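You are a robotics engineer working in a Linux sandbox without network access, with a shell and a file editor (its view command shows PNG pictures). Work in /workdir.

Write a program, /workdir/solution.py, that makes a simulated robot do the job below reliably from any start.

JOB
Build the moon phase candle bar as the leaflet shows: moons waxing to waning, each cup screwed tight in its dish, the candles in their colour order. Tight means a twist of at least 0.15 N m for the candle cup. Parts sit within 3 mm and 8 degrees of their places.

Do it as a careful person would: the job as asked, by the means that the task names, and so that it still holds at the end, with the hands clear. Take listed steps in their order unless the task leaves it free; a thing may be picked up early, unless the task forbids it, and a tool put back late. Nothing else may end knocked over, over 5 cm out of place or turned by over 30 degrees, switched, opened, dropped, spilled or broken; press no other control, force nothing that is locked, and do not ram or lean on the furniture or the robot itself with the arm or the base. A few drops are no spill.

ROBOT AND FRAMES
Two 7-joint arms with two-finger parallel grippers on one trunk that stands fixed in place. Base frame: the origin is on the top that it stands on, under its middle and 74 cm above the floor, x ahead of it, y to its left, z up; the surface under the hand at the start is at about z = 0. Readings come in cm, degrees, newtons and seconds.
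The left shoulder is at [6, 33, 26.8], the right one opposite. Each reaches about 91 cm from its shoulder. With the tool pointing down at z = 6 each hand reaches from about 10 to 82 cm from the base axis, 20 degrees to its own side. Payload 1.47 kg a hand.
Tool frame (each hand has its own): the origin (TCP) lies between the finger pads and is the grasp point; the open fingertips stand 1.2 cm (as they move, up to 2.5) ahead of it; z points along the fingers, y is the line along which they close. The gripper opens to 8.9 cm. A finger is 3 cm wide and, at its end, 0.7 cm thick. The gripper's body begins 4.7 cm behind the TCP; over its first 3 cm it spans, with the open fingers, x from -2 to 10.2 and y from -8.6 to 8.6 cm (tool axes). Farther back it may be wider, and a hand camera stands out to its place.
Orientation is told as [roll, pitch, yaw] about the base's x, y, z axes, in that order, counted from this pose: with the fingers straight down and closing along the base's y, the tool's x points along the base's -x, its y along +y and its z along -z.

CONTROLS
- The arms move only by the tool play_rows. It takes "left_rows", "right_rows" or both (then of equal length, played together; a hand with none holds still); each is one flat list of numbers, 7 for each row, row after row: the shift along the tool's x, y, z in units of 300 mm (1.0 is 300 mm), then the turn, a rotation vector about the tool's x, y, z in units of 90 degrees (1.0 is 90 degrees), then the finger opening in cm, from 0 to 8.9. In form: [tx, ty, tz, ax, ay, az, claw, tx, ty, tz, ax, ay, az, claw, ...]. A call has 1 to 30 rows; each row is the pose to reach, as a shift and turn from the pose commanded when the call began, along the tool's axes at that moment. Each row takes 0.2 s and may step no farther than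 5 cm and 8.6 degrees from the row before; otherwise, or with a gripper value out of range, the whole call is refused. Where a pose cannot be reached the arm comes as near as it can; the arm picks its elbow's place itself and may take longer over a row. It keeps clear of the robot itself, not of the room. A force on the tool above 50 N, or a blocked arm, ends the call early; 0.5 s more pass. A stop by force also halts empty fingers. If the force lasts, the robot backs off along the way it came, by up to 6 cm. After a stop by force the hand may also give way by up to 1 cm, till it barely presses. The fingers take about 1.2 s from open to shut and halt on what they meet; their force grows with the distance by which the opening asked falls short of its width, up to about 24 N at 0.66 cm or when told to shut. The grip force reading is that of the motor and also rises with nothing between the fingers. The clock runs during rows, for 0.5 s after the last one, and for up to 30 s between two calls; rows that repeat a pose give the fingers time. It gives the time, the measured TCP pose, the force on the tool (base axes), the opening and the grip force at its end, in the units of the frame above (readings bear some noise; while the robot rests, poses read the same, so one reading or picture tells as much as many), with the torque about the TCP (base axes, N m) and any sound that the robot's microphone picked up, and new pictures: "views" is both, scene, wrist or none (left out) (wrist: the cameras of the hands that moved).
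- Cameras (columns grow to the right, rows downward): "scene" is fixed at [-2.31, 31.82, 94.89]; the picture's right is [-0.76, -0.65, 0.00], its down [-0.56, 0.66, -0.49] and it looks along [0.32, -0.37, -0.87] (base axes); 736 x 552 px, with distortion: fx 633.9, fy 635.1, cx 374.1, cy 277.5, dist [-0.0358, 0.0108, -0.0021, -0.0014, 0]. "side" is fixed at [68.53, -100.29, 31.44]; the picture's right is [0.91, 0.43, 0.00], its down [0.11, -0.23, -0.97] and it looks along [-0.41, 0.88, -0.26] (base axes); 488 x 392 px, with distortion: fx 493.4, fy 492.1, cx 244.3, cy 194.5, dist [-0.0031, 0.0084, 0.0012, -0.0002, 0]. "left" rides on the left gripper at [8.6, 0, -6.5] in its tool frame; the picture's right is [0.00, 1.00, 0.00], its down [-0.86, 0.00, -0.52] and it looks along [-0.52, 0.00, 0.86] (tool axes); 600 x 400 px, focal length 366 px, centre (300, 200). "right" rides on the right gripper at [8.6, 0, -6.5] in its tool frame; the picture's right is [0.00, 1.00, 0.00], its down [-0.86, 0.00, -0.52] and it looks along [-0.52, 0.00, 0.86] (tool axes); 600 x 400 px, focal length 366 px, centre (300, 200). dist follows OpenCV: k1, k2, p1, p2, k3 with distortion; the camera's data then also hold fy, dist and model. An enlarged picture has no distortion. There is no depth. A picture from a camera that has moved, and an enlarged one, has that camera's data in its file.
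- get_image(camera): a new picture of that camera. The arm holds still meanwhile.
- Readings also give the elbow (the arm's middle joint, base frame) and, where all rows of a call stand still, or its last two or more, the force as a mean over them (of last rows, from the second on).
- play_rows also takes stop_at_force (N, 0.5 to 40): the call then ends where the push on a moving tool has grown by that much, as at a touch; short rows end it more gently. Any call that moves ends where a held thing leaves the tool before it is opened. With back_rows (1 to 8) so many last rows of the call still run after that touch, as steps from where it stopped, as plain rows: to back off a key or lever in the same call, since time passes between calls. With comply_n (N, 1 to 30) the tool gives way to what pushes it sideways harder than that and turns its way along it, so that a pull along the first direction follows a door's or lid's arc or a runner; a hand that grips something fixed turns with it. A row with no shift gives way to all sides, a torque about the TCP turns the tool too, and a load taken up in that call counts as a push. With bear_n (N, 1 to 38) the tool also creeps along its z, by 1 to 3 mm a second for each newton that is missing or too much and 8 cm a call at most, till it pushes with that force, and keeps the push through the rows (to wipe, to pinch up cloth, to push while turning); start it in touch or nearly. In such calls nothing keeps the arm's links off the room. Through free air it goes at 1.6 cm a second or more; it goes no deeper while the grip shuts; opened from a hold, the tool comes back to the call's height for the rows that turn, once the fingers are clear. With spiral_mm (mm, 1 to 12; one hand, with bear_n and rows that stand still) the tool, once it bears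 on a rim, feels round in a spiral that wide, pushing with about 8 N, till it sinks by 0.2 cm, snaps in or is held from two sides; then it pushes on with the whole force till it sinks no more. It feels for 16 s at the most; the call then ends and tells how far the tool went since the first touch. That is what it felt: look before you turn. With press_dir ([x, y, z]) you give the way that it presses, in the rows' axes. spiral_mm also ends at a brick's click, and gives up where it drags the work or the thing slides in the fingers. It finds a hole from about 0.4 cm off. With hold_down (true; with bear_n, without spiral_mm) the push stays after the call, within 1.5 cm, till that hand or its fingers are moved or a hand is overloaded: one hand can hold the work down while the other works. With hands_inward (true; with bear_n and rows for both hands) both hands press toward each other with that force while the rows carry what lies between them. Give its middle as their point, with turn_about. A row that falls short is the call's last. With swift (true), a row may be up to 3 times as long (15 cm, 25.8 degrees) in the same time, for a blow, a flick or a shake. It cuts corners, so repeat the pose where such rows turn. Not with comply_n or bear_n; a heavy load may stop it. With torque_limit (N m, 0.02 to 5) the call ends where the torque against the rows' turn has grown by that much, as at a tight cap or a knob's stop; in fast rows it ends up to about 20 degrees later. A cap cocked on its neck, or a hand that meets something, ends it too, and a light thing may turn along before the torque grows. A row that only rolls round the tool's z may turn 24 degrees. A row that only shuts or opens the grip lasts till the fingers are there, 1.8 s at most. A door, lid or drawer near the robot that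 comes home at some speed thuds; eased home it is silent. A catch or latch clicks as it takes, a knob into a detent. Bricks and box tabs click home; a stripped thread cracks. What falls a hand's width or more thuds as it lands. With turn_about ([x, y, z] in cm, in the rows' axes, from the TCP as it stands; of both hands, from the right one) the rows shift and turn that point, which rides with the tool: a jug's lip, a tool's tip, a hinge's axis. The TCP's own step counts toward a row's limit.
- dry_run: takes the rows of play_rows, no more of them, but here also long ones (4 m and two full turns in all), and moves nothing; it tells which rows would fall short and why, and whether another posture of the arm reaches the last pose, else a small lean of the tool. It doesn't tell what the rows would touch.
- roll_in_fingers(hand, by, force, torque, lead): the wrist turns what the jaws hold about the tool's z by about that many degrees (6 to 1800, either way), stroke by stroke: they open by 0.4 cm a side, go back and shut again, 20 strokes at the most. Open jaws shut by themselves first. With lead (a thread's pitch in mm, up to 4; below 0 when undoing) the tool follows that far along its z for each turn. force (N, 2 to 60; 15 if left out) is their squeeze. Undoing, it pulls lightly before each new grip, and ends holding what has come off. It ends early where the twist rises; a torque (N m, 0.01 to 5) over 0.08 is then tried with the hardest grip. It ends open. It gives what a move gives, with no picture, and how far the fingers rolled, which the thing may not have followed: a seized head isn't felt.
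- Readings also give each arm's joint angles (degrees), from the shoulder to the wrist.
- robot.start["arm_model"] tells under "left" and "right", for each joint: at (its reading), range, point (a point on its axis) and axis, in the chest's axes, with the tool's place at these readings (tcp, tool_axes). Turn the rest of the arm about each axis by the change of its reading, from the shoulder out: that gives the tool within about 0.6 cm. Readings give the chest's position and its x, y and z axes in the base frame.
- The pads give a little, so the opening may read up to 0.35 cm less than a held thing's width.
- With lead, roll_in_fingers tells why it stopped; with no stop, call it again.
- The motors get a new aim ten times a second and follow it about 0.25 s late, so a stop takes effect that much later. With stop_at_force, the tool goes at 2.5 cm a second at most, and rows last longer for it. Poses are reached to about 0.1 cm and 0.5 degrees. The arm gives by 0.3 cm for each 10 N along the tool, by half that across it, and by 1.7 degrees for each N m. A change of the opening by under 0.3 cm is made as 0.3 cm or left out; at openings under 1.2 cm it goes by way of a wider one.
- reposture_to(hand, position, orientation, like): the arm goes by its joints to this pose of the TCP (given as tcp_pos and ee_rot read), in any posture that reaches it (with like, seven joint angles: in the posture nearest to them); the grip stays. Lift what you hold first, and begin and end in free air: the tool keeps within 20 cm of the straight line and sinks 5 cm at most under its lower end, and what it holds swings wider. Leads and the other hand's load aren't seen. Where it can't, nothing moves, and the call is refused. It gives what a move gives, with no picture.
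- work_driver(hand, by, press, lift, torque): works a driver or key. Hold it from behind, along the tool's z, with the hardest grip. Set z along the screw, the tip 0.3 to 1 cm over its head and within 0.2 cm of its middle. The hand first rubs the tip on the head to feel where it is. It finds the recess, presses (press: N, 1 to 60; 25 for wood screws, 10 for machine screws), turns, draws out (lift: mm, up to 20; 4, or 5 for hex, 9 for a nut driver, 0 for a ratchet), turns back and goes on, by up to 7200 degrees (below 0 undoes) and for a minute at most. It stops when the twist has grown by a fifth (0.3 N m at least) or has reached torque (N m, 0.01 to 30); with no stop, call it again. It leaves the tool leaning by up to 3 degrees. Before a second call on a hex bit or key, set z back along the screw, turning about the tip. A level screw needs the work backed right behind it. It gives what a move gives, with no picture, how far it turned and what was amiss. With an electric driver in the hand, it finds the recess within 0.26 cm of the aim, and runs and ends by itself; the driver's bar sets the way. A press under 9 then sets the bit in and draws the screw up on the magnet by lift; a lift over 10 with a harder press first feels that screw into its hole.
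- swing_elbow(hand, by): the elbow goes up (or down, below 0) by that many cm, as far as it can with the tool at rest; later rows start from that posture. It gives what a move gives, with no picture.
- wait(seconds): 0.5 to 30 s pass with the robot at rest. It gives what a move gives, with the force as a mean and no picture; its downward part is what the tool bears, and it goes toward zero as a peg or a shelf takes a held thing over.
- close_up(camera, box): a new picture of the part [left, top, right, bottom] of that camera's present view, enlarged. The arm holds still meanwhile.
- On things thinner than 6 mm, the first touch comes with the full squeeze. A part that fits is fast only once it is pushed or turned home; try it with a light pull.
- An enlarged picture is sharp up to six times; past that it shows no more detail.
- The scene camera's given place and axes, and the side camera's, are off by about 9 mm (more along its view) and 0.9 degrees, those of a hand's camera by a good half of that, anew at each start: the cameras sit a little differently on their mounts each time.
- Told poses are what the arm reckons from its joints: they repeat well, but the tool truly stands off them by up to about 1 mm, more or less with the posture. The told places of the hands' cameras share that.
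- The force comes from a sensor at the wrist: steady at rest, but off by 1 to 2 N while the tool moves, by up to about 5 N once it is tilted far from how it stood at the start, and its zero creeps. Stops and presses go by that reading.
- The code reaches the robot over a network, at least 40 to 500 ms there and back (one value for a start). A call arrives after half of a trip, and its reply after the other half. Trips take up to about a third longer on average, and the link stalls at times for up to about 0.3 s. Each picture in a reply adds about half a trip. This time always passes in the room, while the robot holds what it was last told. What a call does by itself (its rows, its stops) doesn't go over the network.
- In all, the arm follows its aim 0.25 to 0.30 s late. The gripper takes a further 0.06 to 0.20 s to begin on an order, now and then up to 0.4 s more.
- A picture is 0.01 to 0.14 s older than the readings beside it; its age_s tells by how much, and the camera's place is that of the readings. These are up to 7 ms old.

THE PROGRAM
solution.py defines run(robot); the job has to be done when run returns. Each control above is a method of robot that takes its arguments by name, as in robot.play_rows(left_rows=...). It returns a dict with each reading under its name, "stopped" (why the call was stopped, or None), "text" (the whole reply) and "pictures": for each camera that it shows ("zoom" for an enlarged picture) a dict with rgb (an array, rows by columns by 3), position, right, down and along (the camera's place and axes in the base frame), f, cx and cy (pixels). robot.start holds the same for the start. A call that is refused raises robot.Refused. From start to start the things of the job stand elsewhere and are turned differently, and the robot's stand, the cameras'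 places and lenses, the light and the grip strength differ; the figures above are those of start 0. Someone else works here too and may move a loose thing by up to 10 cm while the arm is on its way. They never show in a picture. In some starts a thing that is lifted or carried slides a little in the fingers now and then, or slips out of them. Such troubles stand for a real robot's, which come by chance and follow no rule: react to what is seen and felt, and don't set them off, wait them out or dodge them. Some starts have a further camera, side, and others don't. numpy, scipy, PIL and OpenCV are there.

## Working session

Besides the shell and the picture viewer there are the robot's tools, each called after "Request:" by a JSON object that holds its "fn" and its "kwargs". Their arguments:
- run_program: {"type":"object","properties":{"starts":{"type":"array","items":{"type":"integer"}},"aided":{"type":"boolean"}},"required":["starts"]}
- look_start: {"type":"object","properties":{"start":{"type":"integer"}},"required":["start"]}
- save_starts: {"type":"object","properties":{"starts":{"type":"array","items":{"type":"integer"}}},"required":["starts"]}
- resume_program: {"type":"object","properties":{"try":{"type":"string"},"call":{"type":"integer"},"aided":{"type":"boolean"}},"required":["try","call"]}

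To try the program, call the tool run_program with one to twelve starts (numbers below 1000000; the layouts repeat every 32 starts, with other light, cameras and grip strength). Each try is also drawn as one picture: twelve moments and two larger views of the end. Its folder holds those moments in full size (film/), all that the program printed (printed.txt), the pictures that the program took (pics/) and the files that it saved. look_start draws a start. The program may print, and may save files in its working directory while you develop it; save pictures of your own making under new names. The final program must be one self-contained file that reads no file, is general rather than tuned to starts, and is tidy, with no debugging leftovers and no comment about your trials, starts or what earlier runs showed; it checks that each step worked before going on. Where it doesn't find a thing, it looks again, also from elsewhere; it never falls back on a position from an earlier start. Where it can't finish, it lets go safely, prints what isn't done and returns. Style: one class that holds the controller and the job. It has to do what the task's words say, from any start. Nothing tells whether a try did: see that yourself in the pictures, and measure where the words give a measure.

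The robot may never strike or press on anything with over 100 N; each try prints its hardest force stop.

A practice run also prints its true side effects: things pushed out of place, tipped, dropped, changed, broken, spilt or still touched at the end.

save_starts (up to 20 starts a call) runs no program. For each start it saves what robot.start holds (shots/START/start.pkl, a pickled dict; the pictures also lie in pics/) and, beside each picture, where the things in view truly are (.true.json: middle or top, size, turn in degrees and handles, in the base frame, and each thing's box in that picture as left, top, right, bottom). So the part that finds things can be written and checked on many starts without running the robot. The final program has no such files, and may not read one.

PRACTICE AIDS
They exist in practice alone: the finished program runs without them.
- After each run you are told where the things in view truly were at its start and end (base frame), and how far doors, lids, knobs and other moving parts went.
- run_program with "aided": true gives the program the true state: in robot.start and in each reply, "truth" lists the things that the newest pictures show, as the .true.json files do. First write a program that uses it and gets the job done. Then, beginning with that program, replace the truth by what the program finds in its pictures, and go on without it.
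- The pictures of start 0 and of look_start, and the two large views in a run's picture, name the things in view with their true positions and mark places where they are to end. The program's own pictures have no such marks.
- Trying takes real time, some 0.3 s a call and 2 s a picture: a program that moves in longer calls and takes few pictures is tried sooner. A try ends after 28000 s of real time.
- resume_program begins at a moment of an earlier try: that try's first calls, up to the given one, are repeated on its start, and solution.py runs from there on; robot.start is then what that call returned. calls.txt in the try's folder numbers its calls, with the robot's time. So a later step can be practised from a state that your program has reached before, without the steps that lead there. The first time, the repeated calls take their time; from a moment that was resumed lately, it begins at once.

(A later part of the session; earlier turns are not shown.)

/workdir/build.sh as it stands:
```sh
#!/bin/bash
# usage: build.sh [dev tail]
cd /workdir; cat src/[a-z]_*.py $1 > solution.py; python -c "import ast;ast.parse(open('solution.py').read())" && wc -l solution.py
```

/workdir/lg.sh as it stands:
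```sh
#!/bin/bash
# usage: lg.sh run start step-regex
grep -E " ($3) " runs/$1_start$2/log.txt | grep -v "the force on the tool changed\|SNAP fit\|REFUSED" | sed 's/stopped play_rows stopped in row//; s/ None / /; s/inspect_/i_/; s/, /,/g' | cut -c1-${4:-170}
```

```bash
cd /workdir; cat res.py; cat > solution.py <<'EOF'
import numpy as np, cv2
def run(robot):
    r = robot.start
    ims = []
    def show(r): print(r['t'], r['left_tcp_pos'], r['left_ee_rot'], r['left_grip_width'], r['left_gripper_force'], r['left_ft_force'], r['stopped'] if 'stopped' in r else None)
    show(r)
    ims.append(robot.get_image(camera='left')['pictures']['left']['rgb'])
    for w in (2.9, 2.5, 2.1, 1.6):
        r = robot.play_rows(left_rows=[0,0,0,0,0,0,w]); show(r)
        ims.append(robot.get_image(camera='left')['pictures']['left']['rgb'])
    cv2.imwrite('seq.png', np.vstack([np.hstack([cv2.resize(i[150:350, 170:430], None, fx=2, fy=2) for i in row]) for row in (ims[:3], ims[3:] + ims[:1])])[..., ::-1])
EOF
```

```text
# usage: res.py run start call [job file]
import sys,pickle,base64,subprocess
D=pickle.load(open(f'/workdir/runs/{sys.argv[1]}_start{sys.argv[2]}/views.pkl','rb'))
s=open('/workdir/dev/log.py').read()+'\nSTATE = %r\n'%base64.b64encode(D['states'][int(sys.argv[3])]).decode()
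if len(sys.argv)>4: s+=open(sys.argv[4]).read()
open('/workdir/tmp/tail.py','w').write(s); subprocess.run(['/workdir/build.sh','tmp/tail.py'])
```

Request:
{"fn": "resume_program", "kwargs": {"try": "033_start48", "call": 75}}

```text
start 48: the program ran to its end; ended at 165 s after 9 calls; force stops 0; side effects: none; picture: runs/034_start48/film.png
truly, at the start (base frame, cm): candle bar middle [23.7, 13.4, 1.7], turned -91.0 degrees; crescent moon middle [40.5, 39.2, 4.1], turned -108.0 degrees; half moon middle [40.3, -13.9, 4.1], turned 88.0 degrees; gibbous moon middle [43.9, 49.9, 4.1], turned -108.0 degrees; full moon middle [42.4, 45.1, 4.1], turned -108.0 degrees; gibbous moon middle [40.4, -8.0, 4.1], turned -92.0 degrees; half moon middle [39.2, 34.9, 4.1], turned 72.0 degrees; crescent moon middle [40.7, -1.0, 4.1], turned -92.0 degrees; drip dish middle [39.9, 58.9, 0.6], turned 7.0 degrees; drip dish middle [2.4, 42.6, 0.6], turned 108.0 degrees; drip dish middle [21.9, -15.3, 0.6], turned 145.0 degrees; drip dish middle [4.4, -10.3, 0.6], turned 7.0 degrees; chime candle middle [38.2, 13.8, 5.6], turned -82.0 degrees; chime candle middle [37.4, 18.9, 5.6], turned -82.0 degrees; chime candle middle [38.9, 8.7, 5.6], turned -82.0 degrees; chime candle middle [36.7, 24.1, 5.6], turned -82.0 degrees
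truly, at the end (base frame, cm): candle bar middle [23.7, 13.4, 1.7], turned -91.0 degrees; crescent moon middle [40.5, 39.2, 4.1], turned -108.0 degrees; half moon middle [40.3, -13.9, 4.1], turned 88.0 degrees; gibbous moon middle [43.9, 49.9, 4.1], turned -108.0 degrees; full moon middle [42.4, 45.1, 4.1], turned -108.0 degrees; gibbous moon middle [40.4, -8.0, 4.1], turned -92.0 degrees; half moon middle [39.2, 34.9, 4.1], turned 72.0 degrees; crescent moon middle [40.7, -1.0, 4.1], turned -92.0 degrees; drip dish middle [39.9, 58.9, 0.6], turned 7.0 degrees; drip dish middle [2.4, 42.6, 0.6], turned 108.0 degrees; drip dish middle [21.9, -15.3, 0.6], turned 145.0 degrees; drip dish middle [4.4, -10.3, 0.6], turned 7.0 degrees; chime candle middle [38.2, 13.8, 5.6], turned -82.0 degrees; chime candle middle [37.4, 18.9, 5.6], turned -82.0 degrees; chime candle middle [38.9, 8.7, 5.6], turned -82.0 degrees; chime candle middle [36.7, 24.1, 5.6], turned -82.0 degrees
154.2 [23.75, 42.32, 3.11] [15.0, 0.0, 92.6] 3.48 0.0 [0.1, 0.3, 0.0] None
156.7 [23.78, 42.31, 3.13] [15.0, 0.0, 92.8] 2.89 0.1 [0.1, 0.2, 0.0] None
159.2 [23.78, 42.31, 3.12] [15.0, 0.0, 92.8] 2.47 0.1 [0.1, 0.3, 0.0] None
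161.7 [23.77, 42.31, 3.12] [15.0, 0.0, 92.8] 2.08 0.1 [0.0, 0.1, 0.1] None
163.8 [23.77, 42.31, 3.11] [15.0, 0.0, 92.8] 1.61 0.1 [0.0, 0.2, 0.1] None
```

View /workdir/runs/034_start48/seq.png

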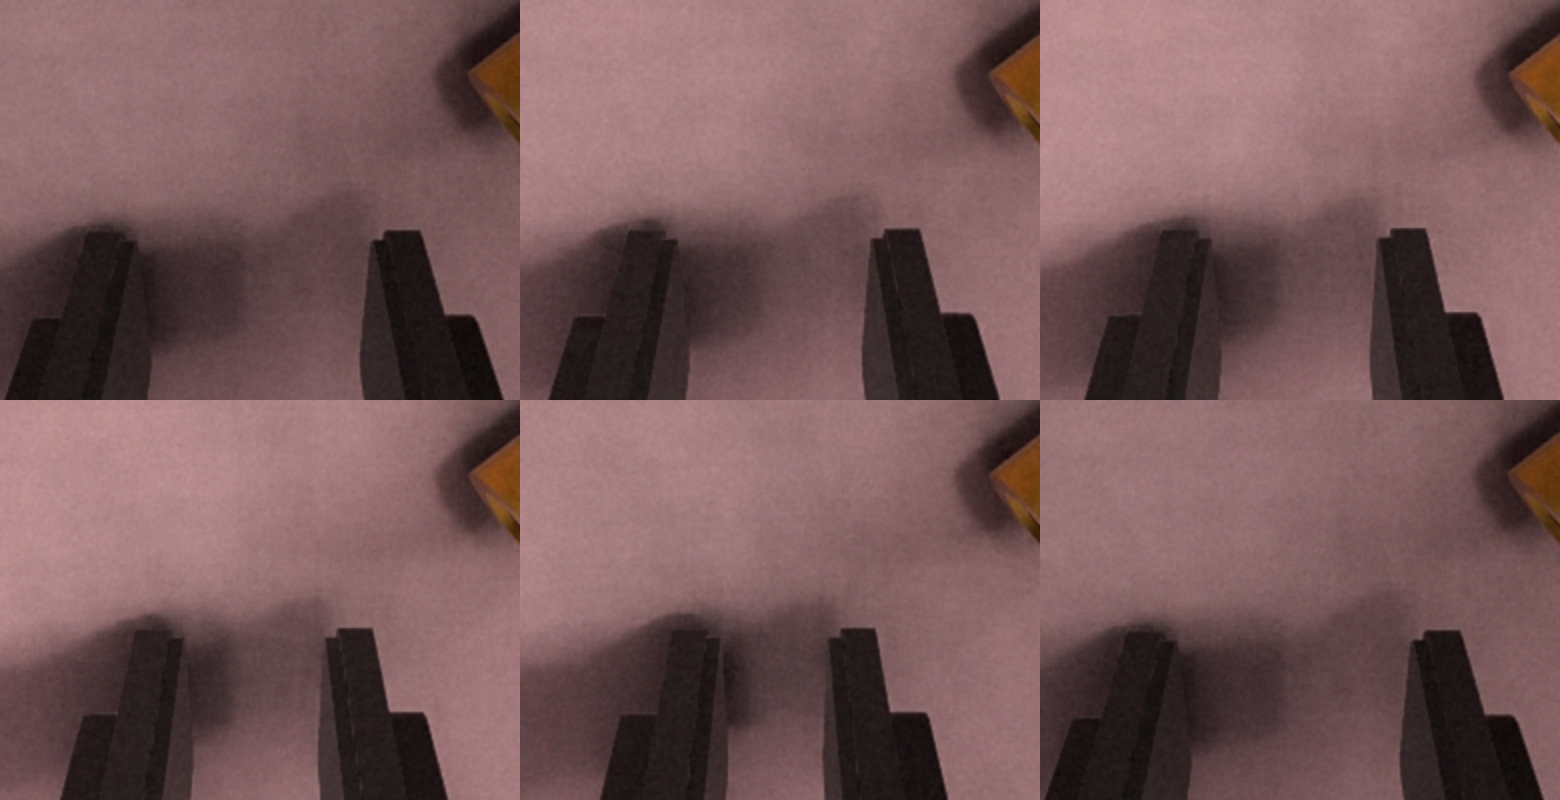

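```bash
cd /workdir; cat > solution.py <<'EOF'
import numpy as np, cv2
def run(robot):
    r = robot.start
    ims = []
    def show(r): print(r['t'], r['left_tcp_pos'], r['left_ee_rot'], r['left_grip_width'], r['left_gripper_force'], r['left_ft_force'], r['stopped'] if 'stopped' in r else None)
    show(r)
    ims.append(robot.get_image(camera='left')['pictures']['left']['rgb'])
    for d in (2, 1.5, 1.5, 1, .5):
        r = robot.play_rows(left_rows=[v for k in (1,2,3,4) for v in [0,0,d/30*k/4,0,0,0,3.5]]); show(r)
        ims.append(robot.get_image(camera='left')['pictures']['left']['rgb'])
    cv2.imwrite('seq.png', np.vstack([np.hstack([i[50:400, 80:520] for i in row]) for row in (ims[:3], ims[3:])])[..., ::-1])
EOF
```

```text
(no output)
```

Request:
{"fn": "resume_program", "kwargs": {"try": "033_start48", "call": 74}}

```text
start 48: the program ran to its end; ended at 165 s after 11 calls; force stops 0; side effects: none; picture: runs/035_start48/film.png
truly, at the start (base frame, cm): candle bar middle [23.7, 13.4, 1.7], turned -91.0 degrees; crescent moon middle [40.5, 39.2, 4.1], turned -108.0 degrees; half moon middle [40.3, -13.9, 4.1], turned 88.0 degrees; gibbous moon middle [43.9, 49.9, 4.1], turned -108.0 degrees; full moon middle [42.4, 45.1, 4.1], turned -108.0 degrees; gibbous moon middle [40.4, -8.0, 4.1], turned -92.0 degrees; half moon middle [39.2, 34.9, 4.1], turned 72.0 degrees; crescent moon middle [40.7, -1.0, 4.1], turned -92.0 degrees; drip dish middle [39.9, 58.9, 0.6], turned 7.0 degrees; drip dish middle [2.4, 42.6, 0.6], turned 108.0 degrees; drip dish middle [21.9, -15.3, 0.6], turned 145.0 degrees; drip dish middle [4.4, -10.3, 0.6], turned 7.0 degrees; chime candle middle [38.2, 13.8, 5.6], turned -82.0 degrees; chime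 candle middle [37.4, 18.9, 5.6], turned -82.0 degrees; chime candle middle [38.9, 8.7, 5.6], turned -82.0 degrees; chime candle middle [36.7, 24.1, 5.6], turned -82.0 degrees
truly, at the end (base frame, cm): candle bar middle [23.7, 13.4, 1.7], turned -91.0 degrees; crescent moon middle [40.5, 39.2, 4.1], turned -108.0 degrees; half moon middle [40.3, -13.9, 4.1], turned 88.0 degrees; gibbous moon middle [43.9, 49.9, 4.1], turned -108.0 degrees; full moon middle [42.4, 45.1, 4.1], turned -108.0 degrees; gibbous moon middle [40.4, -8.0, 4.1], turned -92.0 degrees; half moon middle [39.2, 34.9, 4.1], turned 72.0 degrees; crescent moon middle [40.7, -1.0, 4.1], turned -92.0 degrees; drip dish middle [39.9, 58.9, 0.6], turned 7.0 degrees; drip dish middle [2.4, 42.6, 0.6], turned 108.0 degrees; drip dish middle [21.9, -15.3, 0.6], turned 145.0 degrees; drip dish middle [4.4, -10.3, 0.6], turned 7.0 degrees; chime candle middle [38.2, 13.8, 5.6], turned -82.0 degrees; chime candle middle [37.4, 18.9, 5.6], turned -82.0 degrees; chime candle middle [38.9, 8.7, 5.6], turned -82.0 degrees; chime candle middle [36.7, 24.1, 5.6], turned -82.0 degrees
150.5 [25.41, 42.42, 9.39] [15.1, 0.0, 92.7] 3.48 0.0 [0.1, 0.3, 0.3] None
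153.2 [24.86, 42.35, 7.42] [15.1, 0.0, 92.6] 3.48 0.1 [0.0, 0.2, 0.1] None
155.9 [24.55, 42.31, 6.05] [15.0, 0.0, 92.6] 3.48 0.1 [-0.1, 0.1, 0.2] None
158.6 [24.13, 42.27, 4.51] [15.0, 0.0, 92.6] 3.48 0.1 [0.1, 0.2, 0.1] None
161.1 [23.94, 42.27, 3.59] [15.0, 0.0, 92.6] 3.48 0.0 [0.0, 0.1, 0.3] None
163.7 [23.67, 42.33, 3.12] [15.0, 0.0, 92.6] 3.48 0.0 [0.0, 0.2, 0.3] None
```

View /workdir/runs/035_start48/seq.png

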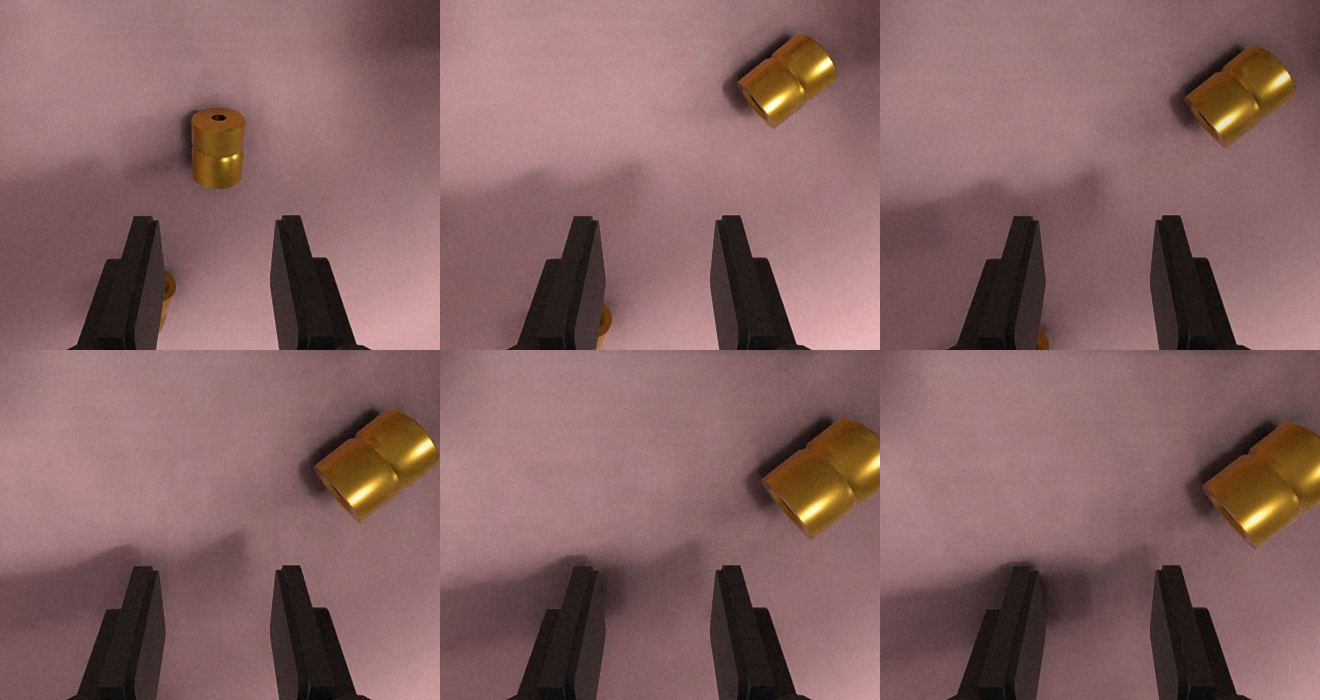

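```bash
cd /workdir; ./build.sh dev/log.py
```

```text
1549 solution.py
```

Request:
{"fn": "run_program", "kwargs": {"starts": [67,74,75,76,77,78,79,80,81,82], "aided": true}}

```text
start 67: the program ran to its end; ended at 2148 s after 1094 calls; force stops 0; side effects: none; picture: runs/036_start67/film.png
truly, at the start (base frame, cm): candle bar middle [15.1, -4.9, 1.7], turned 89.0 degrees; crescent moon middle [28.6, 12.5, 4.1], turned -94.0 degrees; half moon middle [28.5, -41.4, 4.1], turned 90.0 degrees; gibbous moon middle [29.3, 23.7, 4.1], turned -94.0 degrees; full moon middle [29.0, 18.6, 4.1], turned -94.0 degrees; gibbous moon middle [28.5, -35.6, 4.1], turned -90.0 degrees; half moon middle [28.3, 8.0, 4.1], turned 86.0 degrees; crescent moon middle [28.5, -28.6, 4.1], turned -90.0 degrees; drip dish middle [1.5, 12.3, 0.6], turned 121.0 degrees; drip dish middle [10.1, 23.1, 0.6], turned 10.0 degrees; drip dish middle [18.4, -35.9, 0.6], turned 79.0 degrees; drip dish middle [35.8, -50.7, 0.6], turned -79.0 degrees; chime candle middle [28.8, -14.3, 5.6], turned -92.0 degrees; chime candle middle [29.0, -9.1, 5.6], turned -92.0 degrees; chime candle middle [28.7, -19.5, 5.6], turned -92.0 degrees; chime candle middle [29.2, -3.9, 5.6], turned -92.0 degrees
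truly, at the end (base frame, cm): candle bar middle [15.2, -4.7, 1.7], turned 89.0 degrees; crescent moon middle [26.9, 11.0, 2.5], turned -29.0 degrees; half moon middle [11.5, -15.7, 4.3], turned 89.0 degrees; gibbous moon middle [11.6, 0.5, 4.3], turned -91.0 degrees; full moon middle [11.6, -4.7, 4.3], turned -91.0 degrees; gibbous moon middle [11.5, -10.0, 4.3], turned 90.0 degrees; half moon middle [11.7, 6.3, 4.3], turned -90.0 degrees; crescent moon middle [11.4, -21.5, 4.3], turned 89.0 degrees; drip dish middle [17.7, 0.3, 2.7], turned 90.0 degrees; drip dish middle [17.7, 10.3, 2.7], turned 146.0 degrees; drip dish middle [17.5, -9.7, 2.7], turned -59.0 degrees; drip dish middle [17.4, -19.7, 2.7], turned 147.0 degrees; chime candle middle [17.4, -19.8, 8.9], turned -77.0 degrees; chime candle middle [17.5, -9.7, 8.9], turned -107.0 degrees; chime candle middle [17.6, 0.2, 8.9], turned -47.0 degrees; chime candle middle [17.7, 10.3, 8.9], turned -62.0 degrees
moon 7: the moon is not where it was
moon 7: the moon is not where it was
moon 7: the moon is not where it was
moon 7: the moon is not where it was
moon 7: the moon is not where it was
moon 7: the moon is not where it was
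moon 7: the moon is not where it was
moon 7: the moon is not where it was
moon 7: the moon is not where it was
moon 7: the moon is not where it was
Not done: moon 7
done 18 calls 1089 t 2147.8 real 4524 cpu 141 MB 348

start 74: the program ran to its end; ended at 1638 s after 719 calls; force stops 0; side effects: none; picture: runs/036_start74/film.png
truly, at the start (base frame, cm): candle bar middle [25.5, -25.8, 1.7], turned -90.0 degrees; crescent moon middle [37.9, -4.9, 4.1], turned -86.0 degrees; half moon middle [39.0, -59.0, 4.1], turned 95.0 degrees; gibbous moon middle [37.1, 6.2, 4.1], turned -86.0 degrees; full moon middle [37.5, 1.2, 4.1], turned -86.0 degrees; gibbous moon middle [38.4, -53.1, 4.1], turned -85.0 degrees; half moon middle [38.2, -9.4, 4.1], turned 94.0 degrees; crescent moon middle [37.8, -46.1, 4.1], turned -85.0 degrees; drip dish middle [40.0, 15.2, 0.6], turned 97.0 degrees; drip dish middle [46.0, -9.1, 0.6], turned 6.0 degrees; drip dish middle [23.0, -57.1, 0.6], turned 56.0 degrees; drip dish middle [8.8, -44.3, 0.6], turned 138.0 degrees; chime candle middle [41.7, -29.0, 5.6], turned -95.0 degrees; chime candle middle [42.2, -23.8, 5.6], turned -95.0 degrees; chime candle middle [41.3, -34.1, 5.6], turned -95.0 degrees; chime candle middle [42.7, -18.6, 5.6], turned -95.0 degrees
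truly, at the end (base frame, cm): candle bar middle [25.6, -25.9, 1.7], turned -89.0 degrees; crescent moon middle [29.1, -9.0, 4.3], turned -90.0 degrees; half moon middle [29.4, -36.9, 4.3], turned 91.0 degrees; gibbous moon middle [29.2, -20.6, 4.3], turned -89.0 degrees; full moon middle [29.2, -25.8, 4.3], turned -89.0 degrees; gibbous moon middle [29.3, -31.1, 4.3], turned 90.0 degrees; half moon middle [29.1, -14.8, 4.3], turned -89.0 degrees; crescent moon middle [29.4, -42.7, 4.3], turned 91.0 degrees; drip dish middle [23.1, -10.9, 2.7], turned 37.0 degrees; drip dish middle [23.3, -20.9, 2.7], turned 156.0 degrees; drip dish middle [23.4, -40.8, 2.7], turned 116.0 degrees; drip dish middle [23.3, -30.9, 2.7], turned -133.0 degrees; chime candle middle [23.1, -10.9, 8.9], turned -124.0 degrees; chime candle middle [23.2, -20.9, 8.9], turned -19.0 degrees; chime candle middle [23.3, -30.9, 8.9], turned -49.0 degrees; chime candle middle [23.4, -40.9, 8.9], turned -87.0 degrees
cup 2: the cup is not in the hand
The candle bar is built.
done 19 calls 716 t 1637.4 real 3360 cpu 111 MB 281

start 75: the program ran to its end; ended at 1704 s after 729 calls; force stops 0; side effects: none; picture: runs/036_start75/film.png
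truly, at the start (base frame, cm): candle bar middle [18.5, -0.2, 1.7], turned -71.0 degrees; crescent moon middle [38.4, 17.9, 4.1], turned -94.0 degrees; half moon middle [38.4, -38.1, 4.1], turned 94.0 degrees; gibbous moon middle [39.2, 29.1, 4.1], turned -94.0 degrees; full moon middle [38.8, 24.0, 4.1], turned -94.0 degrees; gibbous moon middle [38.0, -32.2, 4.1], turned -86.0 degrees; half moon middle [38.0, 13.4, 4.1], turned 86.0 degrees; crescent moon middle [37.5, -25.2, 4.1], turned -86.0 degrees; drip dish middle [20.4, 39.1, 0.6], turned 15.0 degrees; drip dish middle [51.0, 28.1, 0.6], turned -135.0 degrees; drip dish middle [22.6, -32.5, 0.6], turned -33.0 degrees; drip dish middle [22.1, -47.8, 0.6], turned -94.0 degrees; chime candle middle [36.2, -7.7, 5.6], turned -100.0 degrees; chime candle middle [37.1, -2.6, 5.6], turned -100.0 degrees; chime candle middle [35.3, -12.8, 5.6], turned -100.0 degrees; chime candle middle [38.0, 2.6, 5.6], turned -100.0 degrees
truly, at the end (base frame, cm): candle bar middle [18.5, 0.1, 1.7], turned -72.0 degrees; crescent moon middle [16.7, 17.3, 4.3], turned -72.0 degrees; half moon middle [25.3, -9.3, 4.3], turned 108.0 degrees; gibbous moon middle [20.3, 6.2, 4.3], turned -72.0 degrees; full moon middle [21.9, 1.2, 4.3], turned -73.0 degrees; gibbous moon middle [23.5, -3.8, 4.3], turned 108.0 degrees; half moon middle [18.5, 11.8, 4.3], turned -72.0 degrees; crescent moon middle [27.1, -14.8, 4.3], turned 108.0 degrees; drip dish middle [11.5, 13.7, 2.7], turned -147.0 degrees; drip dish middle [14.7, 4.1, 2.7], turned -132.0 degrees; drip dish middle [17.7, -5.4, 2.7], turned 167.0 degrees; drip dish middle [20.8, -14.9, 2.7], turned -44.0 degrees; chime candle middle [11.6, 13.7, 8.9], turned 159.0 degrees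; chime candle middle [14.6, 4.2, 8.9], turned -82.0 degrees; chime candle middle [17.7, -5.4, 8.9], turned -69.0 degrees; chime candle middle [20.8, -14.9, 8.9], turned -97.0 degrees
The candle bar is built.
done 19 calls 718 t 1703.6 real 3788 cpu 223 MB 307

start 76: the program ran to its end; ended at 1475 s after 644 calls; force stops 0; side effects: none; picture: runs/036_start76/film.png
truly, at the start (base frame, cm): candle bar middle [25.8, -26.6, 1.7], turned -89.0 degrees; crescent moon middle [39.5, 0.6, 4.1], turned -88.0 degrees; half moon middle [37.1, -57.1, 4.1], turned 87.0 degrees; gibbous moon middle [39.1, 11.8, 4.1], turned -88.0 degrees; full moon middle [39.3, 6.8, 4.1], turned -88.0 degrees; gibbous moon middle [37.4, -51.2, 4.1], turned -93.0 degrees; half moon middle [39.7, -3.9, 4.1], turned 92.0 degrees; crescent moon middle [37.8, -44.2, 4.1], turned -93.0 degrees; drip dish middle [24.7, 12.3, 0.6], turned 48.0 degrees; drip dish middle [9.5, -2.7, 0.6], turned -15.0 degrees; drip dish middle [12.5, -43.5, 0.6], turned -79.0 degrees; drip dish middle [26.4, -61.0, 0.6], turned -83.0 degrees; chime candle middle [40.2, -29.7, 5.6], turned -90.0 degrees; chime candle middle [40.2, -24.5, 5.6], turned -90.0 degrees; chime candle middle [40.2, -34.9, 5.6], turned -90.0 degrees; chime candle middle [40.2, -19.3, 5.6], turned -90.0 degrees
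truly, at the end (base frame, cm): candle bar middle [25.9, -26.6, 1.7], turned -88.0 degrees; crescent moon middle [29.0, -9.7, 4.3], turned -88.0 degrees; half moon middle [29.8, -37.6, 4.3], turned 92.0 degrees; gibbous moon middle [29.3, -21.3, 4.3], turned -88.0 degrees; full moon middle [29.5, -26.5, 4.3], turned -88.0 degrees; gibbous moon middle [29.6, -31.8, 4.3], turned 92.0 degrees; half moon middle [29.2, -15.5, 4.3], turned -88.0 degrees; crescent moon middle [30.0, -43.4, 4.3], turned 91.0 degrees; drip dish middle [23.1, -11.7, 2.7], turned -26.0 degrees; drip dish middle [23.4, -21.7, 2.7], turned 16.0 degrees; drip dish middle [23.7, -31.7, 2.7], turned -34.0 degrees; drip dish middle [24.0, -41.7, 2.7], turned -22.0 degrees; chime candle middle [23.1, -11.7, 8.9], turned -118.0 degrees; chime candle middle [23.4, -21.7, 8.9], turned -28.0 degrees; chime candle middle [23.7, -31.7, 8.9], turned 2.0 degrees; chime candle middle [23.9, -41.7, 8.9], turned 47.0 degrees
The candle bar is built.
done 19 calls 639 t 1474.8 real 3030 cpu 64 MB 305

start 77: the program ran to its end; ended at 1754 s after 853 calls; force stops 0; side effects: none; picture: runs/036_start77/film.png
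truly, at the start (base frame, cm): candle bar middle [23.3, -30.9, 1.7], turned -89.0 degrees; crescent moon middle [35.0, -9.3, 4.1], turned -92.0 degrees; half moon middle [34.0, -61.6, 4.1], turned 90.0 degrees; gibbous moon middle [35.4, 1.9, 4.1], turned -92.0 degrees; full moon middle [35.2, -3.1, 4.1], turned -92.0 degrees; gibbous moon middle [33.9, -55.7, 4.1], turned -90.0 degrees; half moon middle [34.9, -13.8, 4.1], turned 88.0 degrees; crescent moon middle [33.9, -48.7, 4.1], turned -90.0 degrees; drip dish middle [49.5, -7.0, 0.6], turned -159.0 degrees; drip dish middle [0.2, -19.6, 0.6], turned -144.0 degrees; drip dish middle [8.3, -70.5, 0.6], turned 134.0 degrees; drip dish middle [42.4, -61.4, 0.6], turned 110.0 degrees; chime candle middle [36.7, -32.2, 5.6], turned -96.0 degrees; chime candle middle [37.2, -27.1, 5.6], turned -96.0 degrees; chime candle middle [36.2, -37.4, 5.6], turned -96.0 degrees; chime candle middle [37.7, -21.9, 5.6], turned -96.0 degrees
truly, at the end (base frame, cm): candle bar middle [24.5, -31.7, 1.7], turned -92.0 degrees; crescent moon middle [28.6, -14.9, 4.3], turned -92.0 degrees; half moon middle [27.8, -42.8, 4.3], turned 88.0 degrees; gibbous moon middle [28.3, -26.5, 4.3], turned -92.0 degrees; full moon middle [28.1, -31.8, 4.3], turned -92.0 degrees; gibbous moon middle [27.9, -37.0, 4.3], turned 88.0 degrees; half moon middle [28.4, -20.7, 4.3], turned -92.0 degrees; crescent moon middle [27.6, -48.6, 4.3], turned 88.0 degrees; drip dish middle [22.6, -16.7, 2.7], turned -130.0 degrees; drip dish middle [22.3, -26.6, 2.7], turned 34.0 degrees; drip dish middle [21.7, -46.6, 2.7], turned -137.0 degrees; drip dish middle [22.0, -36.6, 2.7], turned -15.0 degrees; chime candle middle [22.5, -16.6, 8.9], turned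 -127.0 degrees; chime candle middle [22.2, -26.6, 8.9], turned 15.0 degrees; chime candle middle [21.9, -36.6, 8.9], turned -91.0 degrees; chime candle middle [21.7, -46.6, 8.9], turned -173.0 degrees
cup 2: the cup is not in the hand
cup 2: the bar is not where it was
The candle bar is built.
done 19 calls 838 t 1754.4 real 3981 cpu 147 MB 288

start 78: the program ran to its end; ended at 7 s after 4 calls; force stops 0; side effects: none; picture: runs/036_start78/film.png
truly, at the start (base frame, cm): candle bar middle [24.6, -9.8, 1.7], turned -89.0 degrees; crescent moon middle [38.5, 11.6, 4.1], turned -90.0 degrees; half moon middle [41.7, -41.4, 4.1], turned 76.0 degrees; gibbous moon middle [38.5, 22.8, 4.1], turned -90.0 degrees; full moon middle [38.5, 17.8, 4.1], turned -90.0 degrees; gibbous moon middle [43.2, -35.7, 4.1], turned -104.0 degrees; half moon middle [38.5, 7.1, 4.1], turned 90.0 degrees; crescent moon middle [44.9, -28.9, 4.1], turned -104.0 degrees; drip dish middle [54.7, 11.6, 0.6], turned 3.0 degrees; drip dish middle [26.3, 28.1, 0.6], turned -84.0 degrees; drip dish middle [7.7, -9.4, 0.6], turned -59.0 degrees; drip dish middle [8.7, -23.2, 0.6], turned 138.0 degrees; chime candle middle [36.1, -11.3, 5.6], turned -94.0 degrees; chime candle middle [36.4, -6.1, 5.6], turned -94.0 degrees; chime candle middle [35.7, -16.4, 5.6], turned -94.0 degrees; chime candle middle [36.8, -0.9, 5.6], turned -94.0 degrees
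truly, at the end (base frame, cm): candle bar middle [24.6, -9.8, 1.7], turned -89.0 degrees; crescent moon middle [38.5, 11.6, 4.1], turned -90.0 degrees; half moon middle [41.7, -41.4, 4.1], turned 76.0 degrees; gibbous moon middle [38.5, 22.8, 4.1], turned -90.0 degrees; full moon middle [38.5, 17.8, 4.1], turned -90.0 degrees; gibbous moon middle [43.2, -35.7, 4.1], turned -104.0 degrees; half moon middle [38.5, 7.1, 4.1], turned 90.0 degrees; crescent moon middle [44.9, -28.9, 4.1], turned -104.0 degrees; drip dish middle [54.7, 11.6, 0.6], turned 3.0 degrees; drip dish middle [26.3, 28.1, 0.6], turned -84.0 degrees; drip dish middle [7.7, -9.4, 0.6], turned -59.0 degrees; drip dish middle [8.7, -23.2, 0.6], turned 138.0 degrees; chime candle middle [36.1, -11.3, 5.6], turned -94.0 degrees; chime candle middle [36.4, -6.1, 5.6], turned -94.0 degrees; chime candle middle [35.7, -16.4, 5.6], turned -94.0 degrees; chime candle middle [36.8, -0.9, 5.6], turned -94.0 degrees
~~~~^^
  File "solution.py", line 938, in get_bearings
    self.learn_table_colour(arm, [view for view in views if view.arm is arm])
    ~~~~~~~~~~~~~~~~~~~~~~~^^^^^^^^^^^^^^^^^^^^^^^^^^^^^^^^^^^^^^^^^^^^^^^^^^
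  File "solution.py", line 587, in learn_table_colour
    red, blue = np.concatenate([np.array(self.chroma(view))[:, :260] for view in views], 1)
                ~~~~~~~~~~~~~~^^^^^^^^^^^^^^^^^^^^^^^^^^^^^^^^^^^^^^^^^^^^^^^^^^^^^^^^^^^^^
ValueError: need at least one array to concatenate

done 0 calls 4 t 6.8 real 503 cpu 460 MB 184

start 79: the program ran to its end; ended at 1333 s after 599 calls; force stops 0; side effects: none; picture: runs/036_start79/film.png
truly, at the start (base frame, cm): candle bar middle [27.3, 8.0, 1.7], turned -88.0 degrees; crescent moon middle [38.5, 26.6, 4.1], turned -90.0 degrees; half moon middle [38.5, -26.5, 4.1], turned 90.0 degrees; gibbous moon middle [38.5, 37.8, 4.1], turned -90.0 degrees; full moon middle [38.5, 32.8, 4.1], turned -90.0 degrees; gibbous moon middle [38.5, -20.6, 4.1], turned -90.0 degrees; half moon middle [38.5, 22.1, 4.1], turned 90.0 degrees; crescent moon middle [38.5, -13.6, 4.1], turned -90.0 degrees; drip dish middle [11.4, 14.4, 0.6], turned -36.0 degrees; drip dish middle [52.4, 38.0, 0.6], turned -107.0 degrees; drip dish middle [13.1, 0.3, 0.6], turned -73.0 degrees; drip dish middle [47.9, -31.2, 0.6], turned -75.0 degrees; chime candle middle [40.6, 2.4, 5.6], turned -78.0 degrees; chime candle middle [39.5, 7.5, 5.6], turned -78.0 degrees; chime candle middle [41.7, -2.7, 5.6], turned -78.0 degrees; chime candle middle [38.4, 12.6, 5.6], turned -78.0 degrees
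truly, at the end (base frame, cm): candle bar middle [27.4, 8.0, 1.7], turned -88.0 degrees; crescent moon middle [30.5, 24.9, 4.3], turned -88.0 degrees; half moon middle [31.3, -3.0, 4.3], turned 92.0 degrees; gibbous moon middle [30.8, 13.4, 4.3], turned -89.0 degrees; full moon middle [31.0, 8.1, 4.3], turned 91.0 degrees; gibbous moon middle [31.1, 2.9, 4.3], turned 92.0 degrees; half moon middle [30.6, 19.2, 4.3], turned -89.0 degrees; crescent moon middle [31.5, -8.7, 4.3], turned 92.0 degrees; drip dish middle [24.9, 12.9, 2.7], turned -49.0 degrees; drip dish middle [24.6, 22.9, 2.7], turned 179.0 degrees; drip dish middle [25.1, 3.0, 2.7], turned 108.0 degrees; drip dish middle [25.5, -7.0, 2.7], turned -58.0 degrees; chime candle middle [24.5, 22.9, 8.9], turned -150.0 degrees; chime candle middle [24.8, 12.9, 8.9], turned -105.0 degrees; chime candle middle [25.1, 2.9, 8.9], turned -63.0 degrees; chime candle middle [25.4, -7.1, 8.9], turned -88.0 degrees
The candle bar is built.
done 19 calls 599 t 1333.4 real 2953 cpu 75 MB 276

start 80: the program ran to its end; ended at 1563 s after 657 calls; force stops 0; side effects: none; picture: runs/036_start80/film.png
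truly, at the start (base frame, cm): candle bar middle [23.7, 13.4, 1.7], turned -91.0 degrees; crescent moon middle [40.5, 39.2, 4.1], turned -108.0 degrees; half moon middle [40.3, -13.9, 4.1], turned 88.0 degrees; gibbous moon middle [43.9, 49.9, 4.1], turned -108.0 degrees; full moon middle [42.4, 45.1, 4.1], turned -108.0 degrees; gibbous moon middle [40.4, -8.0, 4.1], turned -92.0 degrees; half moon middle [39.2, 34.9, 4.1], turned 72.0 degrees; crescent moon middle [40.7, -1.0, 4.1], turned -92.0 degrees; drip dish middle [39.9, 58.9, 0.6], turned 7.0 degrees; drip dish middle [2.4, 42.6, 0.6], turned 108.0 degrees; drip dish middle [21.9, -15.3, 0.6], turned 145.0 degrees; chime candle middle [38.2, 13.8, 5.6], turned -82.0 degrees; chime candle middle [37.4, 18.9, 5.6], turned -82.0 degrees; chime candle middle [38.9, 8.7, 5.6], turned -82.0 degrees; chime candle middle [36.7, 24.1, 5.6], turned -82.0 degrees; candle cup middle [23.2, 42.1, 1.2], turned 91.0 degrees
truly, at the end (base frame, cm): candle bar middle [23.4, 13.5, 1.7], turned -91.0 degrees; crescent moon middle [27.3, 30.3, 4.3], turned -91.0 degrees; half moon middle [26.9, 2.4, 4.3], turned 89.0 degrees; gibbous moon middle [27.1, 18.7, 4.3], turned -91.0 degrees; full moon middle [27.0, 13.4, 4.3], turned 89.0 degrees; gibbous moon middle [27.0, 8.2, 4.3], turned 89.0 degrees; half moon middle [27.2, 24.5, 4.3], turned -91.0 degrees; crescent moon middle [26.8, -3.4, 4.3], turned 89.0 degrees; drip dish middle [21.3, 28.4, 2.7], turned 6.0 degrees; drip dish middle [21.2, 18.5, 2.7], turned -123.0 degrees; drip dish middle [20.9, -1.5, 2.7], turned -153.0 degrees; drip dish middle [21.0, 8.5, 2.7], turned -143.0 degrees; chime candle middle [21.3, 28.5, 8.9], turned -7.0 degrees; chime candle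 middle [21.1, 18.5, 8.9], turned -165.0 degrees; chime candle middle [21.0, 8.5, 8.9], turned -53.0 degrees; chime candle middle [20.8, -1.5, 8.9], turned -82.0 degrees
The candle bar is built.
done 19 calls 654 t 1562.9 real 3268 cpu 76 MB 280

start 81: the program ran to its end; ended at 1354 s after 662 calls; force stops 0; side effects: none; picture: runs/036_start81/film.png
truly, at the start (base frame, cm): candle bar middle [27.1, -7.6, 1.7], turned -89.0 degrees; crescent moon middle [38.5, 1.6, 4.1], turned -90.0 degrees; half moon middle [36.9, -51.8, 4.1], turned 92.0 degrees; gibbous moon middle [38.5, 12.8, 4.1], turned -90.0 degrees; full moon middle [38.5, 7.8, 4.1], turned -90.0 degrees; gibbous moon middle [36.7, -46.0, 4.1], turned -88.0 degrees; half moon middle [38.5, -2.9, 4.1], turned 90.0 degrees; crescent moon middle [36.4, -39.0, 4.1], turned -88.0 degrees; drip dish middle [25.8, 26.9, 0.6], turned 124.0 degrees; drip dish middle [52.6, 3.8, 0.6], turned 99.0 degrees; drip dish middle [13.0, -21.8, 0.6], turned -117.0 degrees; drip dish middle [32.5, -62.9, 0.6], turned -37.0 degrees; chime candle middle [39.6, -24.4, 5.6], turned -92.0 degrees; chime candle middle [39.8, -19.2, 5.6], turned -92.0 degrees; chime candle middle [39.5, -29.6, 5.6], turned -92.0 degrees; chime candle middle [40.0, -14.0, 5.6], turned -92.0 degrees
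truly, at the end (base frame, cm): candle bar middle [27.0, -7.4, 1.7], turned -89.0 degrees; crescent moon middle [30.2, 9.5, 4.3], turned -89.0 degrees; half moon middle [30.8, -18.4, 4.3], turned 91.0 degrees; gibbous moon middle [30.4, -2.1, 4.3], turned -89.0 degrees; full moon middle [30.6, -7.4, 4.3], turned -89.0 degrees; gibbous moon middle [30.7, -12.6, 4.3], turned 91.0 degrees; half moon middle [30.3, 3.7, 4.3], turned -89.0 degrees; crescent moon middle [30.9, -24.2, 4.3], turned 91.0 degrees; drip dish middle [24.3, 7.5, 2.7], turned 65.0 degrees; drip dish middle [24.5, -2.5, 2.7], turned 40.0 degrees; drip dish middle [24.7, -12.5, 2.7], turned -131.0 degrees; drip dish middle [24.9, -22.5, 2.7], turned 54.0 degrees; chime candle middle [24.2, 7.5, 8.9], turned -106.0 degrees; chime candle middle [24.5, -2.5, 8.9], turned -103.0 degrees; chime candle middle [24.7, -12.5, 8.9], turned -46.0 degrees; chime candle middle [24.9, -22.5, 8.9], turned -91.0 degrees
The candle bar is built.
done 19 calls 660 t 1354.3 real 2832 cpu 74 MB 288

start 82: the program ran to its end; ended at 1847 s after 735 calls; force stops 0; side effects: none; picture: runs/036_start82/film.png
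truly, at the start (base frame, cm): candle bar middle [27.1, 11.6, 1.7], turned -91.0 degrees; crescent moon middle [38.5, 36.6, 4.1], turned -90.0 degrees; half moon middle [48.7, -5.2, 4.1], turned 98.0 degrees; gibbous moon middle [38.5, 47.8, 4.1], turned -90.0 degrees; full moon middle [38.5, 42.8, 4.1], turned -90.0 degrees; gibbous moon middle [47.9, 0.6, 4.1], turned -82.0 degrees; half moon middle [38.5, 32.2, 4.1], turned 90.0 degrees; crescent moon middle [46.8, 7.5, 4.1], turned -82.0 degrees; drip dish middle [19.7, 51.6, 0.6], turned 44.0 degrees; drip dish middle [46.1, 25.8, 0.6], turned -15.0 degrees; drip dish middle [41.7, -16.8, 0.6], turned -175.0 degrees; drip dish middle [10.3, 4.3, 0.6], turned -128.0 degrees; chime candle middle [38.0, 10.5, 5.6], turned -86.0 degrees; chime candle middle [37.7, 15.7, 5.6], turned -86.0 degrees; chime candle middle [38.4, 5.3, 5.6], turned -86.0 degrees; chime candle middle [37.3, 20.9, 5.6], turned -86.0 degrees
truly, at the end (base frame, cm): candle bar middle [27.1, 11.7, 1.7], turned -91.0 degrees; crescent moon middle [31.1, 28.5, 4.3], turned -92.0 degrees; half moon middle [30.5, 0.6, 4.3], turned 88.0 degrees; gibbous moon middle [30.9, 16.9, 4.3], turned -91.0 degrees; full moon middle [30.7, 11.6, 4.3], turned 89.0 degrees; gibbous moon middle [30.6, 6.4, 4.3], turned 89.0 degrees; half moon middle [31.0, 22.7, 4.3], turned -91.0 degrees; crescent moon middle [30.4, -5.2, 4.3], turned 89.0 degrees; drip dish middle [25.1, 26.7, 2.7], turned -18.0 degrees; drip dish middle [24.9, 16.8, 2.7], turned -137.0 degrees; drip dish middle [24.4, -3.3, 2.7], turned -131.0 degrees; drip dish middle [24.6, 6.8, 2.7], turned 35.0 degrees; chime candle middle [25.1, 26.8, 8.9], turned -148.0 degrees; chime candle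 middle [24.9, 16.7, 8.9], turned -89.0 degrees; chime candle middle [24.6, 6.8, 8.9], turned -73.0 degrees; chime candle middle [24.4, -3.3, 8.9], turned -87.0 degrees
cup 1: the cup is not in the hand
cup 3: the cup is not in the hand
The candle bar is built.
done 19 calls 734 t 1846.4 real 3865 cpu 116 MB 290
```

```bash
cd /workdir; cat runs/036_start78/log.txt | cut -c1-200 | head -20; cat runs/036_start78/calls.txt; echo; grep -nE "SETBACK|BLOCKED|left the tool|room|BAR FAILED|sight failed" runs/036_start{67,74,75,76,77,79,80,81,82}/log.txt | sed 's/runs.036_start//; s/.log.txt//' | cut -c1-190
```

```text
0 t0  vias 2
4 t7  BLOCKED left there is no free way [108, -46, -82, 106, -46, 85, -145] -> [65, -32, 0, 120, 0, 73, 0]
4 t7  BLOCKED left there is no free way [108, -46, -82, 106, -46, 85, -145] -> [65, -32, 0, 120, 0, 73, 0]
4 t7  BLOCKED left there is no free way [108, -46, -82, 106, -46, 85, -145] -> [65, -32, 0, 120, 0, 73, 0]
4 t7  BLOCKED left there is no free way [108, -46, -82, 106, -46, 85, -145] -> [65, -32, 0, 120, 0, 73, 0]
4 t7  BLOCKED left there is no free way [108, -46, -82, 106, -46, 85, -145] -> [65, -32, 0, 120, 0, 73, 0]
4 t7  BLOCKED left there is no free way [108, -46, -82, 106, -46, 85, -145] -> [65, -32, 0, 120, 0, 73, 0]
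4 t7  BLOCKED left there is no free way [108, -46, -82, 106, -46, 85, -145] -> [30, -28, 0, 118, 0, 72, 0]
4 t7  BLOCKED left there is no free way [108, -46, -82, 106, -46, 85, -145] -> [30, -28, 0, 118, 0, 72, 0]
4 t7  BLOCKED left there is no free way [108, -46, -82, 106, -46, 85, -145] -> [30, -28, 0, 118, 0, 72, 0]
4 t7  BLOCKED left there is no free way [108, -46, -82, 106, -46, 85, -145] -> [30, -28, 0, 118, 0, 72, 0]
4 t7  BLOCKED left there is no free way [108, -46, -82, 106, -46, 85, -145] -> [30, -28, 0, 118, 0, 72, 0]
4 t7  BLOCKED left there is no free way [108, -46, -82, 106, -46, 85, -145] -> [30, -28, 0, 118, 0, 72, 0]
4 t7  BLOCKED left there is no free way [108, -46, -82, 106, -46, 85, -145] -> [0, -13, 0, 105, 0, 70, 0]
4 t7  BLOCKED left there is no free way [108, -46, -82, 106, -46, 85, -145] -> [0, -13, 0, 105, 0, 70, 0]
4 t7  BLOCKED left there is no free way [108, -46, -82, 106, -46, 85, -145] -> [0, -13, 0, 105, 0, 70, 0]
4 t7  BLOCKED left there is no free way [108, -46, -82, 106, -46, 85, -145] -> [0, -13, 0, 105, 0, 70, 0]
4 t7  BLOCKED left there is no free way [108, -46, -82, 106, -46, 85, -145] -> [0, -13, 0, 105, 0, 70, 0]
4 t7  BLOCKED left there is no free way [108, -46, -82, 106, -46, 85, -145] -> [0, -13, 0, 105, 0, 70, 0]
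4 t7  BLOCKED left there is no free way [108, -46, -82, 106, -46, 85, -145] -> [-28, -35, 0, 123, 0, 75, 0]
1 1.2 s reposture_to
2 3.5 s reposture_to
3 5.8 s reposture_to
4 6.8 s reposture_to

67:96:212 t354 moon6 sight failed 0.31
67:98:219 t369 moon6 sight failed 0.31
67:99:219 t369 moon6 SETBACK the moon is not where it was
67:104:248 t411 moon6 sight failed 0.34
67:108:261 t434 moon6 sight failed 0.33
67:109:261 t434 moon6 SETBACK the moon is not where it was
67:114:290 t475 moon6 sight failed 0.34
67:116:298 t490 moon6 sight failed 0.33
67:117:298 t490 moon6 SETBACK the moon is not where it was
67:122:327 t532 moon6 sight failed 0.36
67:126:340 t555 moon6 sight failed 0.33
67:127:340 t555 moon6 SETBACK the moon is not where it was
67:132:369 t597 moon6 sight failed 0.29
67:136:382 t620 moon6 sight failed 0.32
67:137:382 t620 moon6 SETBACK the moon is not where it was
67:155:438 t710 dish1 BLOCKED right the arm cannot get down there [26, -29, -26, 166, 161, -42, 77] -> [28, -29, -27, 166, 160, -42, 78]
67:392:892 t1857 moon6 sight failed 0.43
67:393:892 t1857 moon6 SETBACK the moon is not where it was
67:401:934 t1917 moon6 sight failed 0.41
67:402:934 t1917 moon6 SETBACK the moon is not where it was
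67:410:975 t1978 moon6 sight failed 0.41
67:411:975 t1978 moon6 SETBACK the moon is not where it was
67:419:1017 t2039 moon6 sight failed 0.42
67:420:1017 t2039 moon6 SETBACK the moon is not where it was
67:428:1058 t2101 moon6 sight failed 0.43
67:429:1058 t2101 moon6 SETBACK the moon is not where it was
74:205:437 t864 cup1 SETBACK the cup is not in the hand
75:257:507 t1158 cup3 BLOCKED right the arm cannot get down there [-136, -100, 71, 164, 59, 126, -37] -> [-139, -107, 71, 163, 60, 132, -41]
75:261:513 t1198 cup3 BLOCKED right the arm cannot get down there [5, -32, -25, 168, 161, -43, -93] -> [2, -31, -24, 167, 162, -43, -96]
75:270:521 t1241 cup3 BLOCKED right the arm cannot get there [2, -30, -22, 166, 162, -40, 81] -> [3, -31, -24, 167, 162, -43, 84]
75:289:556 t1340 cup3 BLOCKED right the arm cannot get there [-84, -41, 52, 172, -60, -56, 54] -> [-1, 32, -8, 173, -9, -81, 1]
77:121:261 t406 dish1 BLOCKED right the arm cannot get there [1, -71, 64, 164, 63, 101, -11] -> [28, -89, 69, 163, 59, 112, -34]
77:195:421 t768 cup1 stopped play_rows stopped in row 8 (right hand): the held thing left the tool; the comma [3.64, -11.0, 7.49] F [0.2, 0.1, 0.0] w 1.64
77:196:421 t768 cup1 SETBACK the cup is not in the hand
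77:231:534 t963 cup1 BAR FAILED
77:232:534 t963 cup1 SETBACK the bar is not where it was
77:239:571 t1010 cup1 BAR FAILED
82:169:316 t647 cup0 SETBACK the cup is not in the hand
82:231:459 t1107 cup2 stopped play_rows stopped in row 6 (left hand): the held thing left the tool; the comman [13.82, 16.81, 6.18] F [0.2, -1.2, 0.0] w 1.37
82:232:459 t1107 cup2 SETBACK the cup is not in the hand
```

```bash
cd /workdir; ./lg.sh 036 67 moon6 200 | head -40
```

```text
210 t352 moon6 SNAP real 788
212 t354 moon6 sight failed 0.31
214 t360 moon6 vias 2
219 t369 moon6 sight failed 0.31
219 t369 moon6 SETBACK the moon is not where it was
221 t373 moon6 SNAP survey
246 t405 moon6 bar d [-0.03,0.1] -0.0
246 t405 moon6 stock 12 3s cagr(29,-14)57 caye(29,-9)53 care(28,-20)47 cabl(29,-4)62 mocr(28,12)48 cu(16,-42)79 cu(42,13)76 cu(35,16)74 cu(-4,-8)70 di(1,12)82 di(10,23)82 di(36,-51)74 di(18,-36)63
246 t405 moon6 SNAP real 883
248 t411 moon6 sight failed 0.34
250 t417 moon6 vias 2
257 t429 moon6 sight i_moon moon crescent [27.73,13.64,2.0] ax [0.0,0.0,1.0] d [0.42,0.87] score 0.5
257 t429 moon6 take right moon crescent cost 2.12 tilt 20.0 q [50,15,4,116,24,53,-108]
261 t434 moon6 sight failed 0.33
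261 t434 moon6 SETBACK the moon is not where it was
263 t438 moon6 SNAP survey
288 t469 moon6 bar d [0.09,-0.16] 0.13
288 t469 moon6 stock 12 4s cagr(29,-14)57 caye(29,-9)55 care(29,-19)44 cabl(29,-4)63 mogi(28,12)45 cu(16,-42)80 cu(42,13)76 cu(35,16)74 cu(-4,-8)71 di(10,23)79 di(36,-51)79 di(18,-36)77 di(1,12)77
288 t469 moon6 SNAP real 1001
290 t475 moon6 sight failed 0.34
292 t480 moon6 vias 2
298 t490 moon6 sight failed 0.33
298 t490 moon6 SETBACK the moon is not where it was
300 t495 moon6 SNAP survey
325 t525 moon6 bar d [-0.02,0.08] -0.0
325 t525 moon6 stock 12 4s cagr(29,-14)54 caye(29,-9)53 care(28,-19)51 cabl(29,-4)63 mocr(28,13)48 cu(16,-42)77 cu(42,13)76 cu(35,16)75 cu(-4,-8)71 di(2,12)82 di(10,23)82 di(36,-51)69 di(19,-36)65
325 t525 moon6 SNAP real 1123
327 t532 moon6 sight failed 0.36
329 t537 moon6 vias 2
336 t549 moon6 sight i_moon moon crescent [27.32,13.77,2.0] ax [0.0,0.0,1.0] d [0.08,0.92] score 0.51
336 t549 moon6 take right moon crescent cost 2.16 tilt 20.0 q [51,17,4,112,23,56,-114]
340 t555 moon6 sight failed 0.33
340 t555 moon6 SETBACK the moon is not where it was
342 t560 moon6 SNAP survey
367 t591 moon6 bar d [-0.01,0.05] -0.04
367 t591 moon6 stock 12 4s cagr(29,-14)57 caye(29,-9)55 care(29,-20)43 cabl(29,-4)62 mocr(27,13)44 cu(16,-42)80 cu(42,13)76 cu(35,16)74 cu(-4,-8)72 di(10,23)79 di(36,-51)78 di(19,-36)78 di(1,12)76
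367 t591 moon6 SNAP real 1202
369 t597 moon6 sight failed 0.29
371 t603 moon6 vias 2
378 t614 moon6 sight i_moon moon crescent [27.41,13.74,2.0] ax [0.0,0.0,1.0] d [0.51,0.63] score 0.51
```

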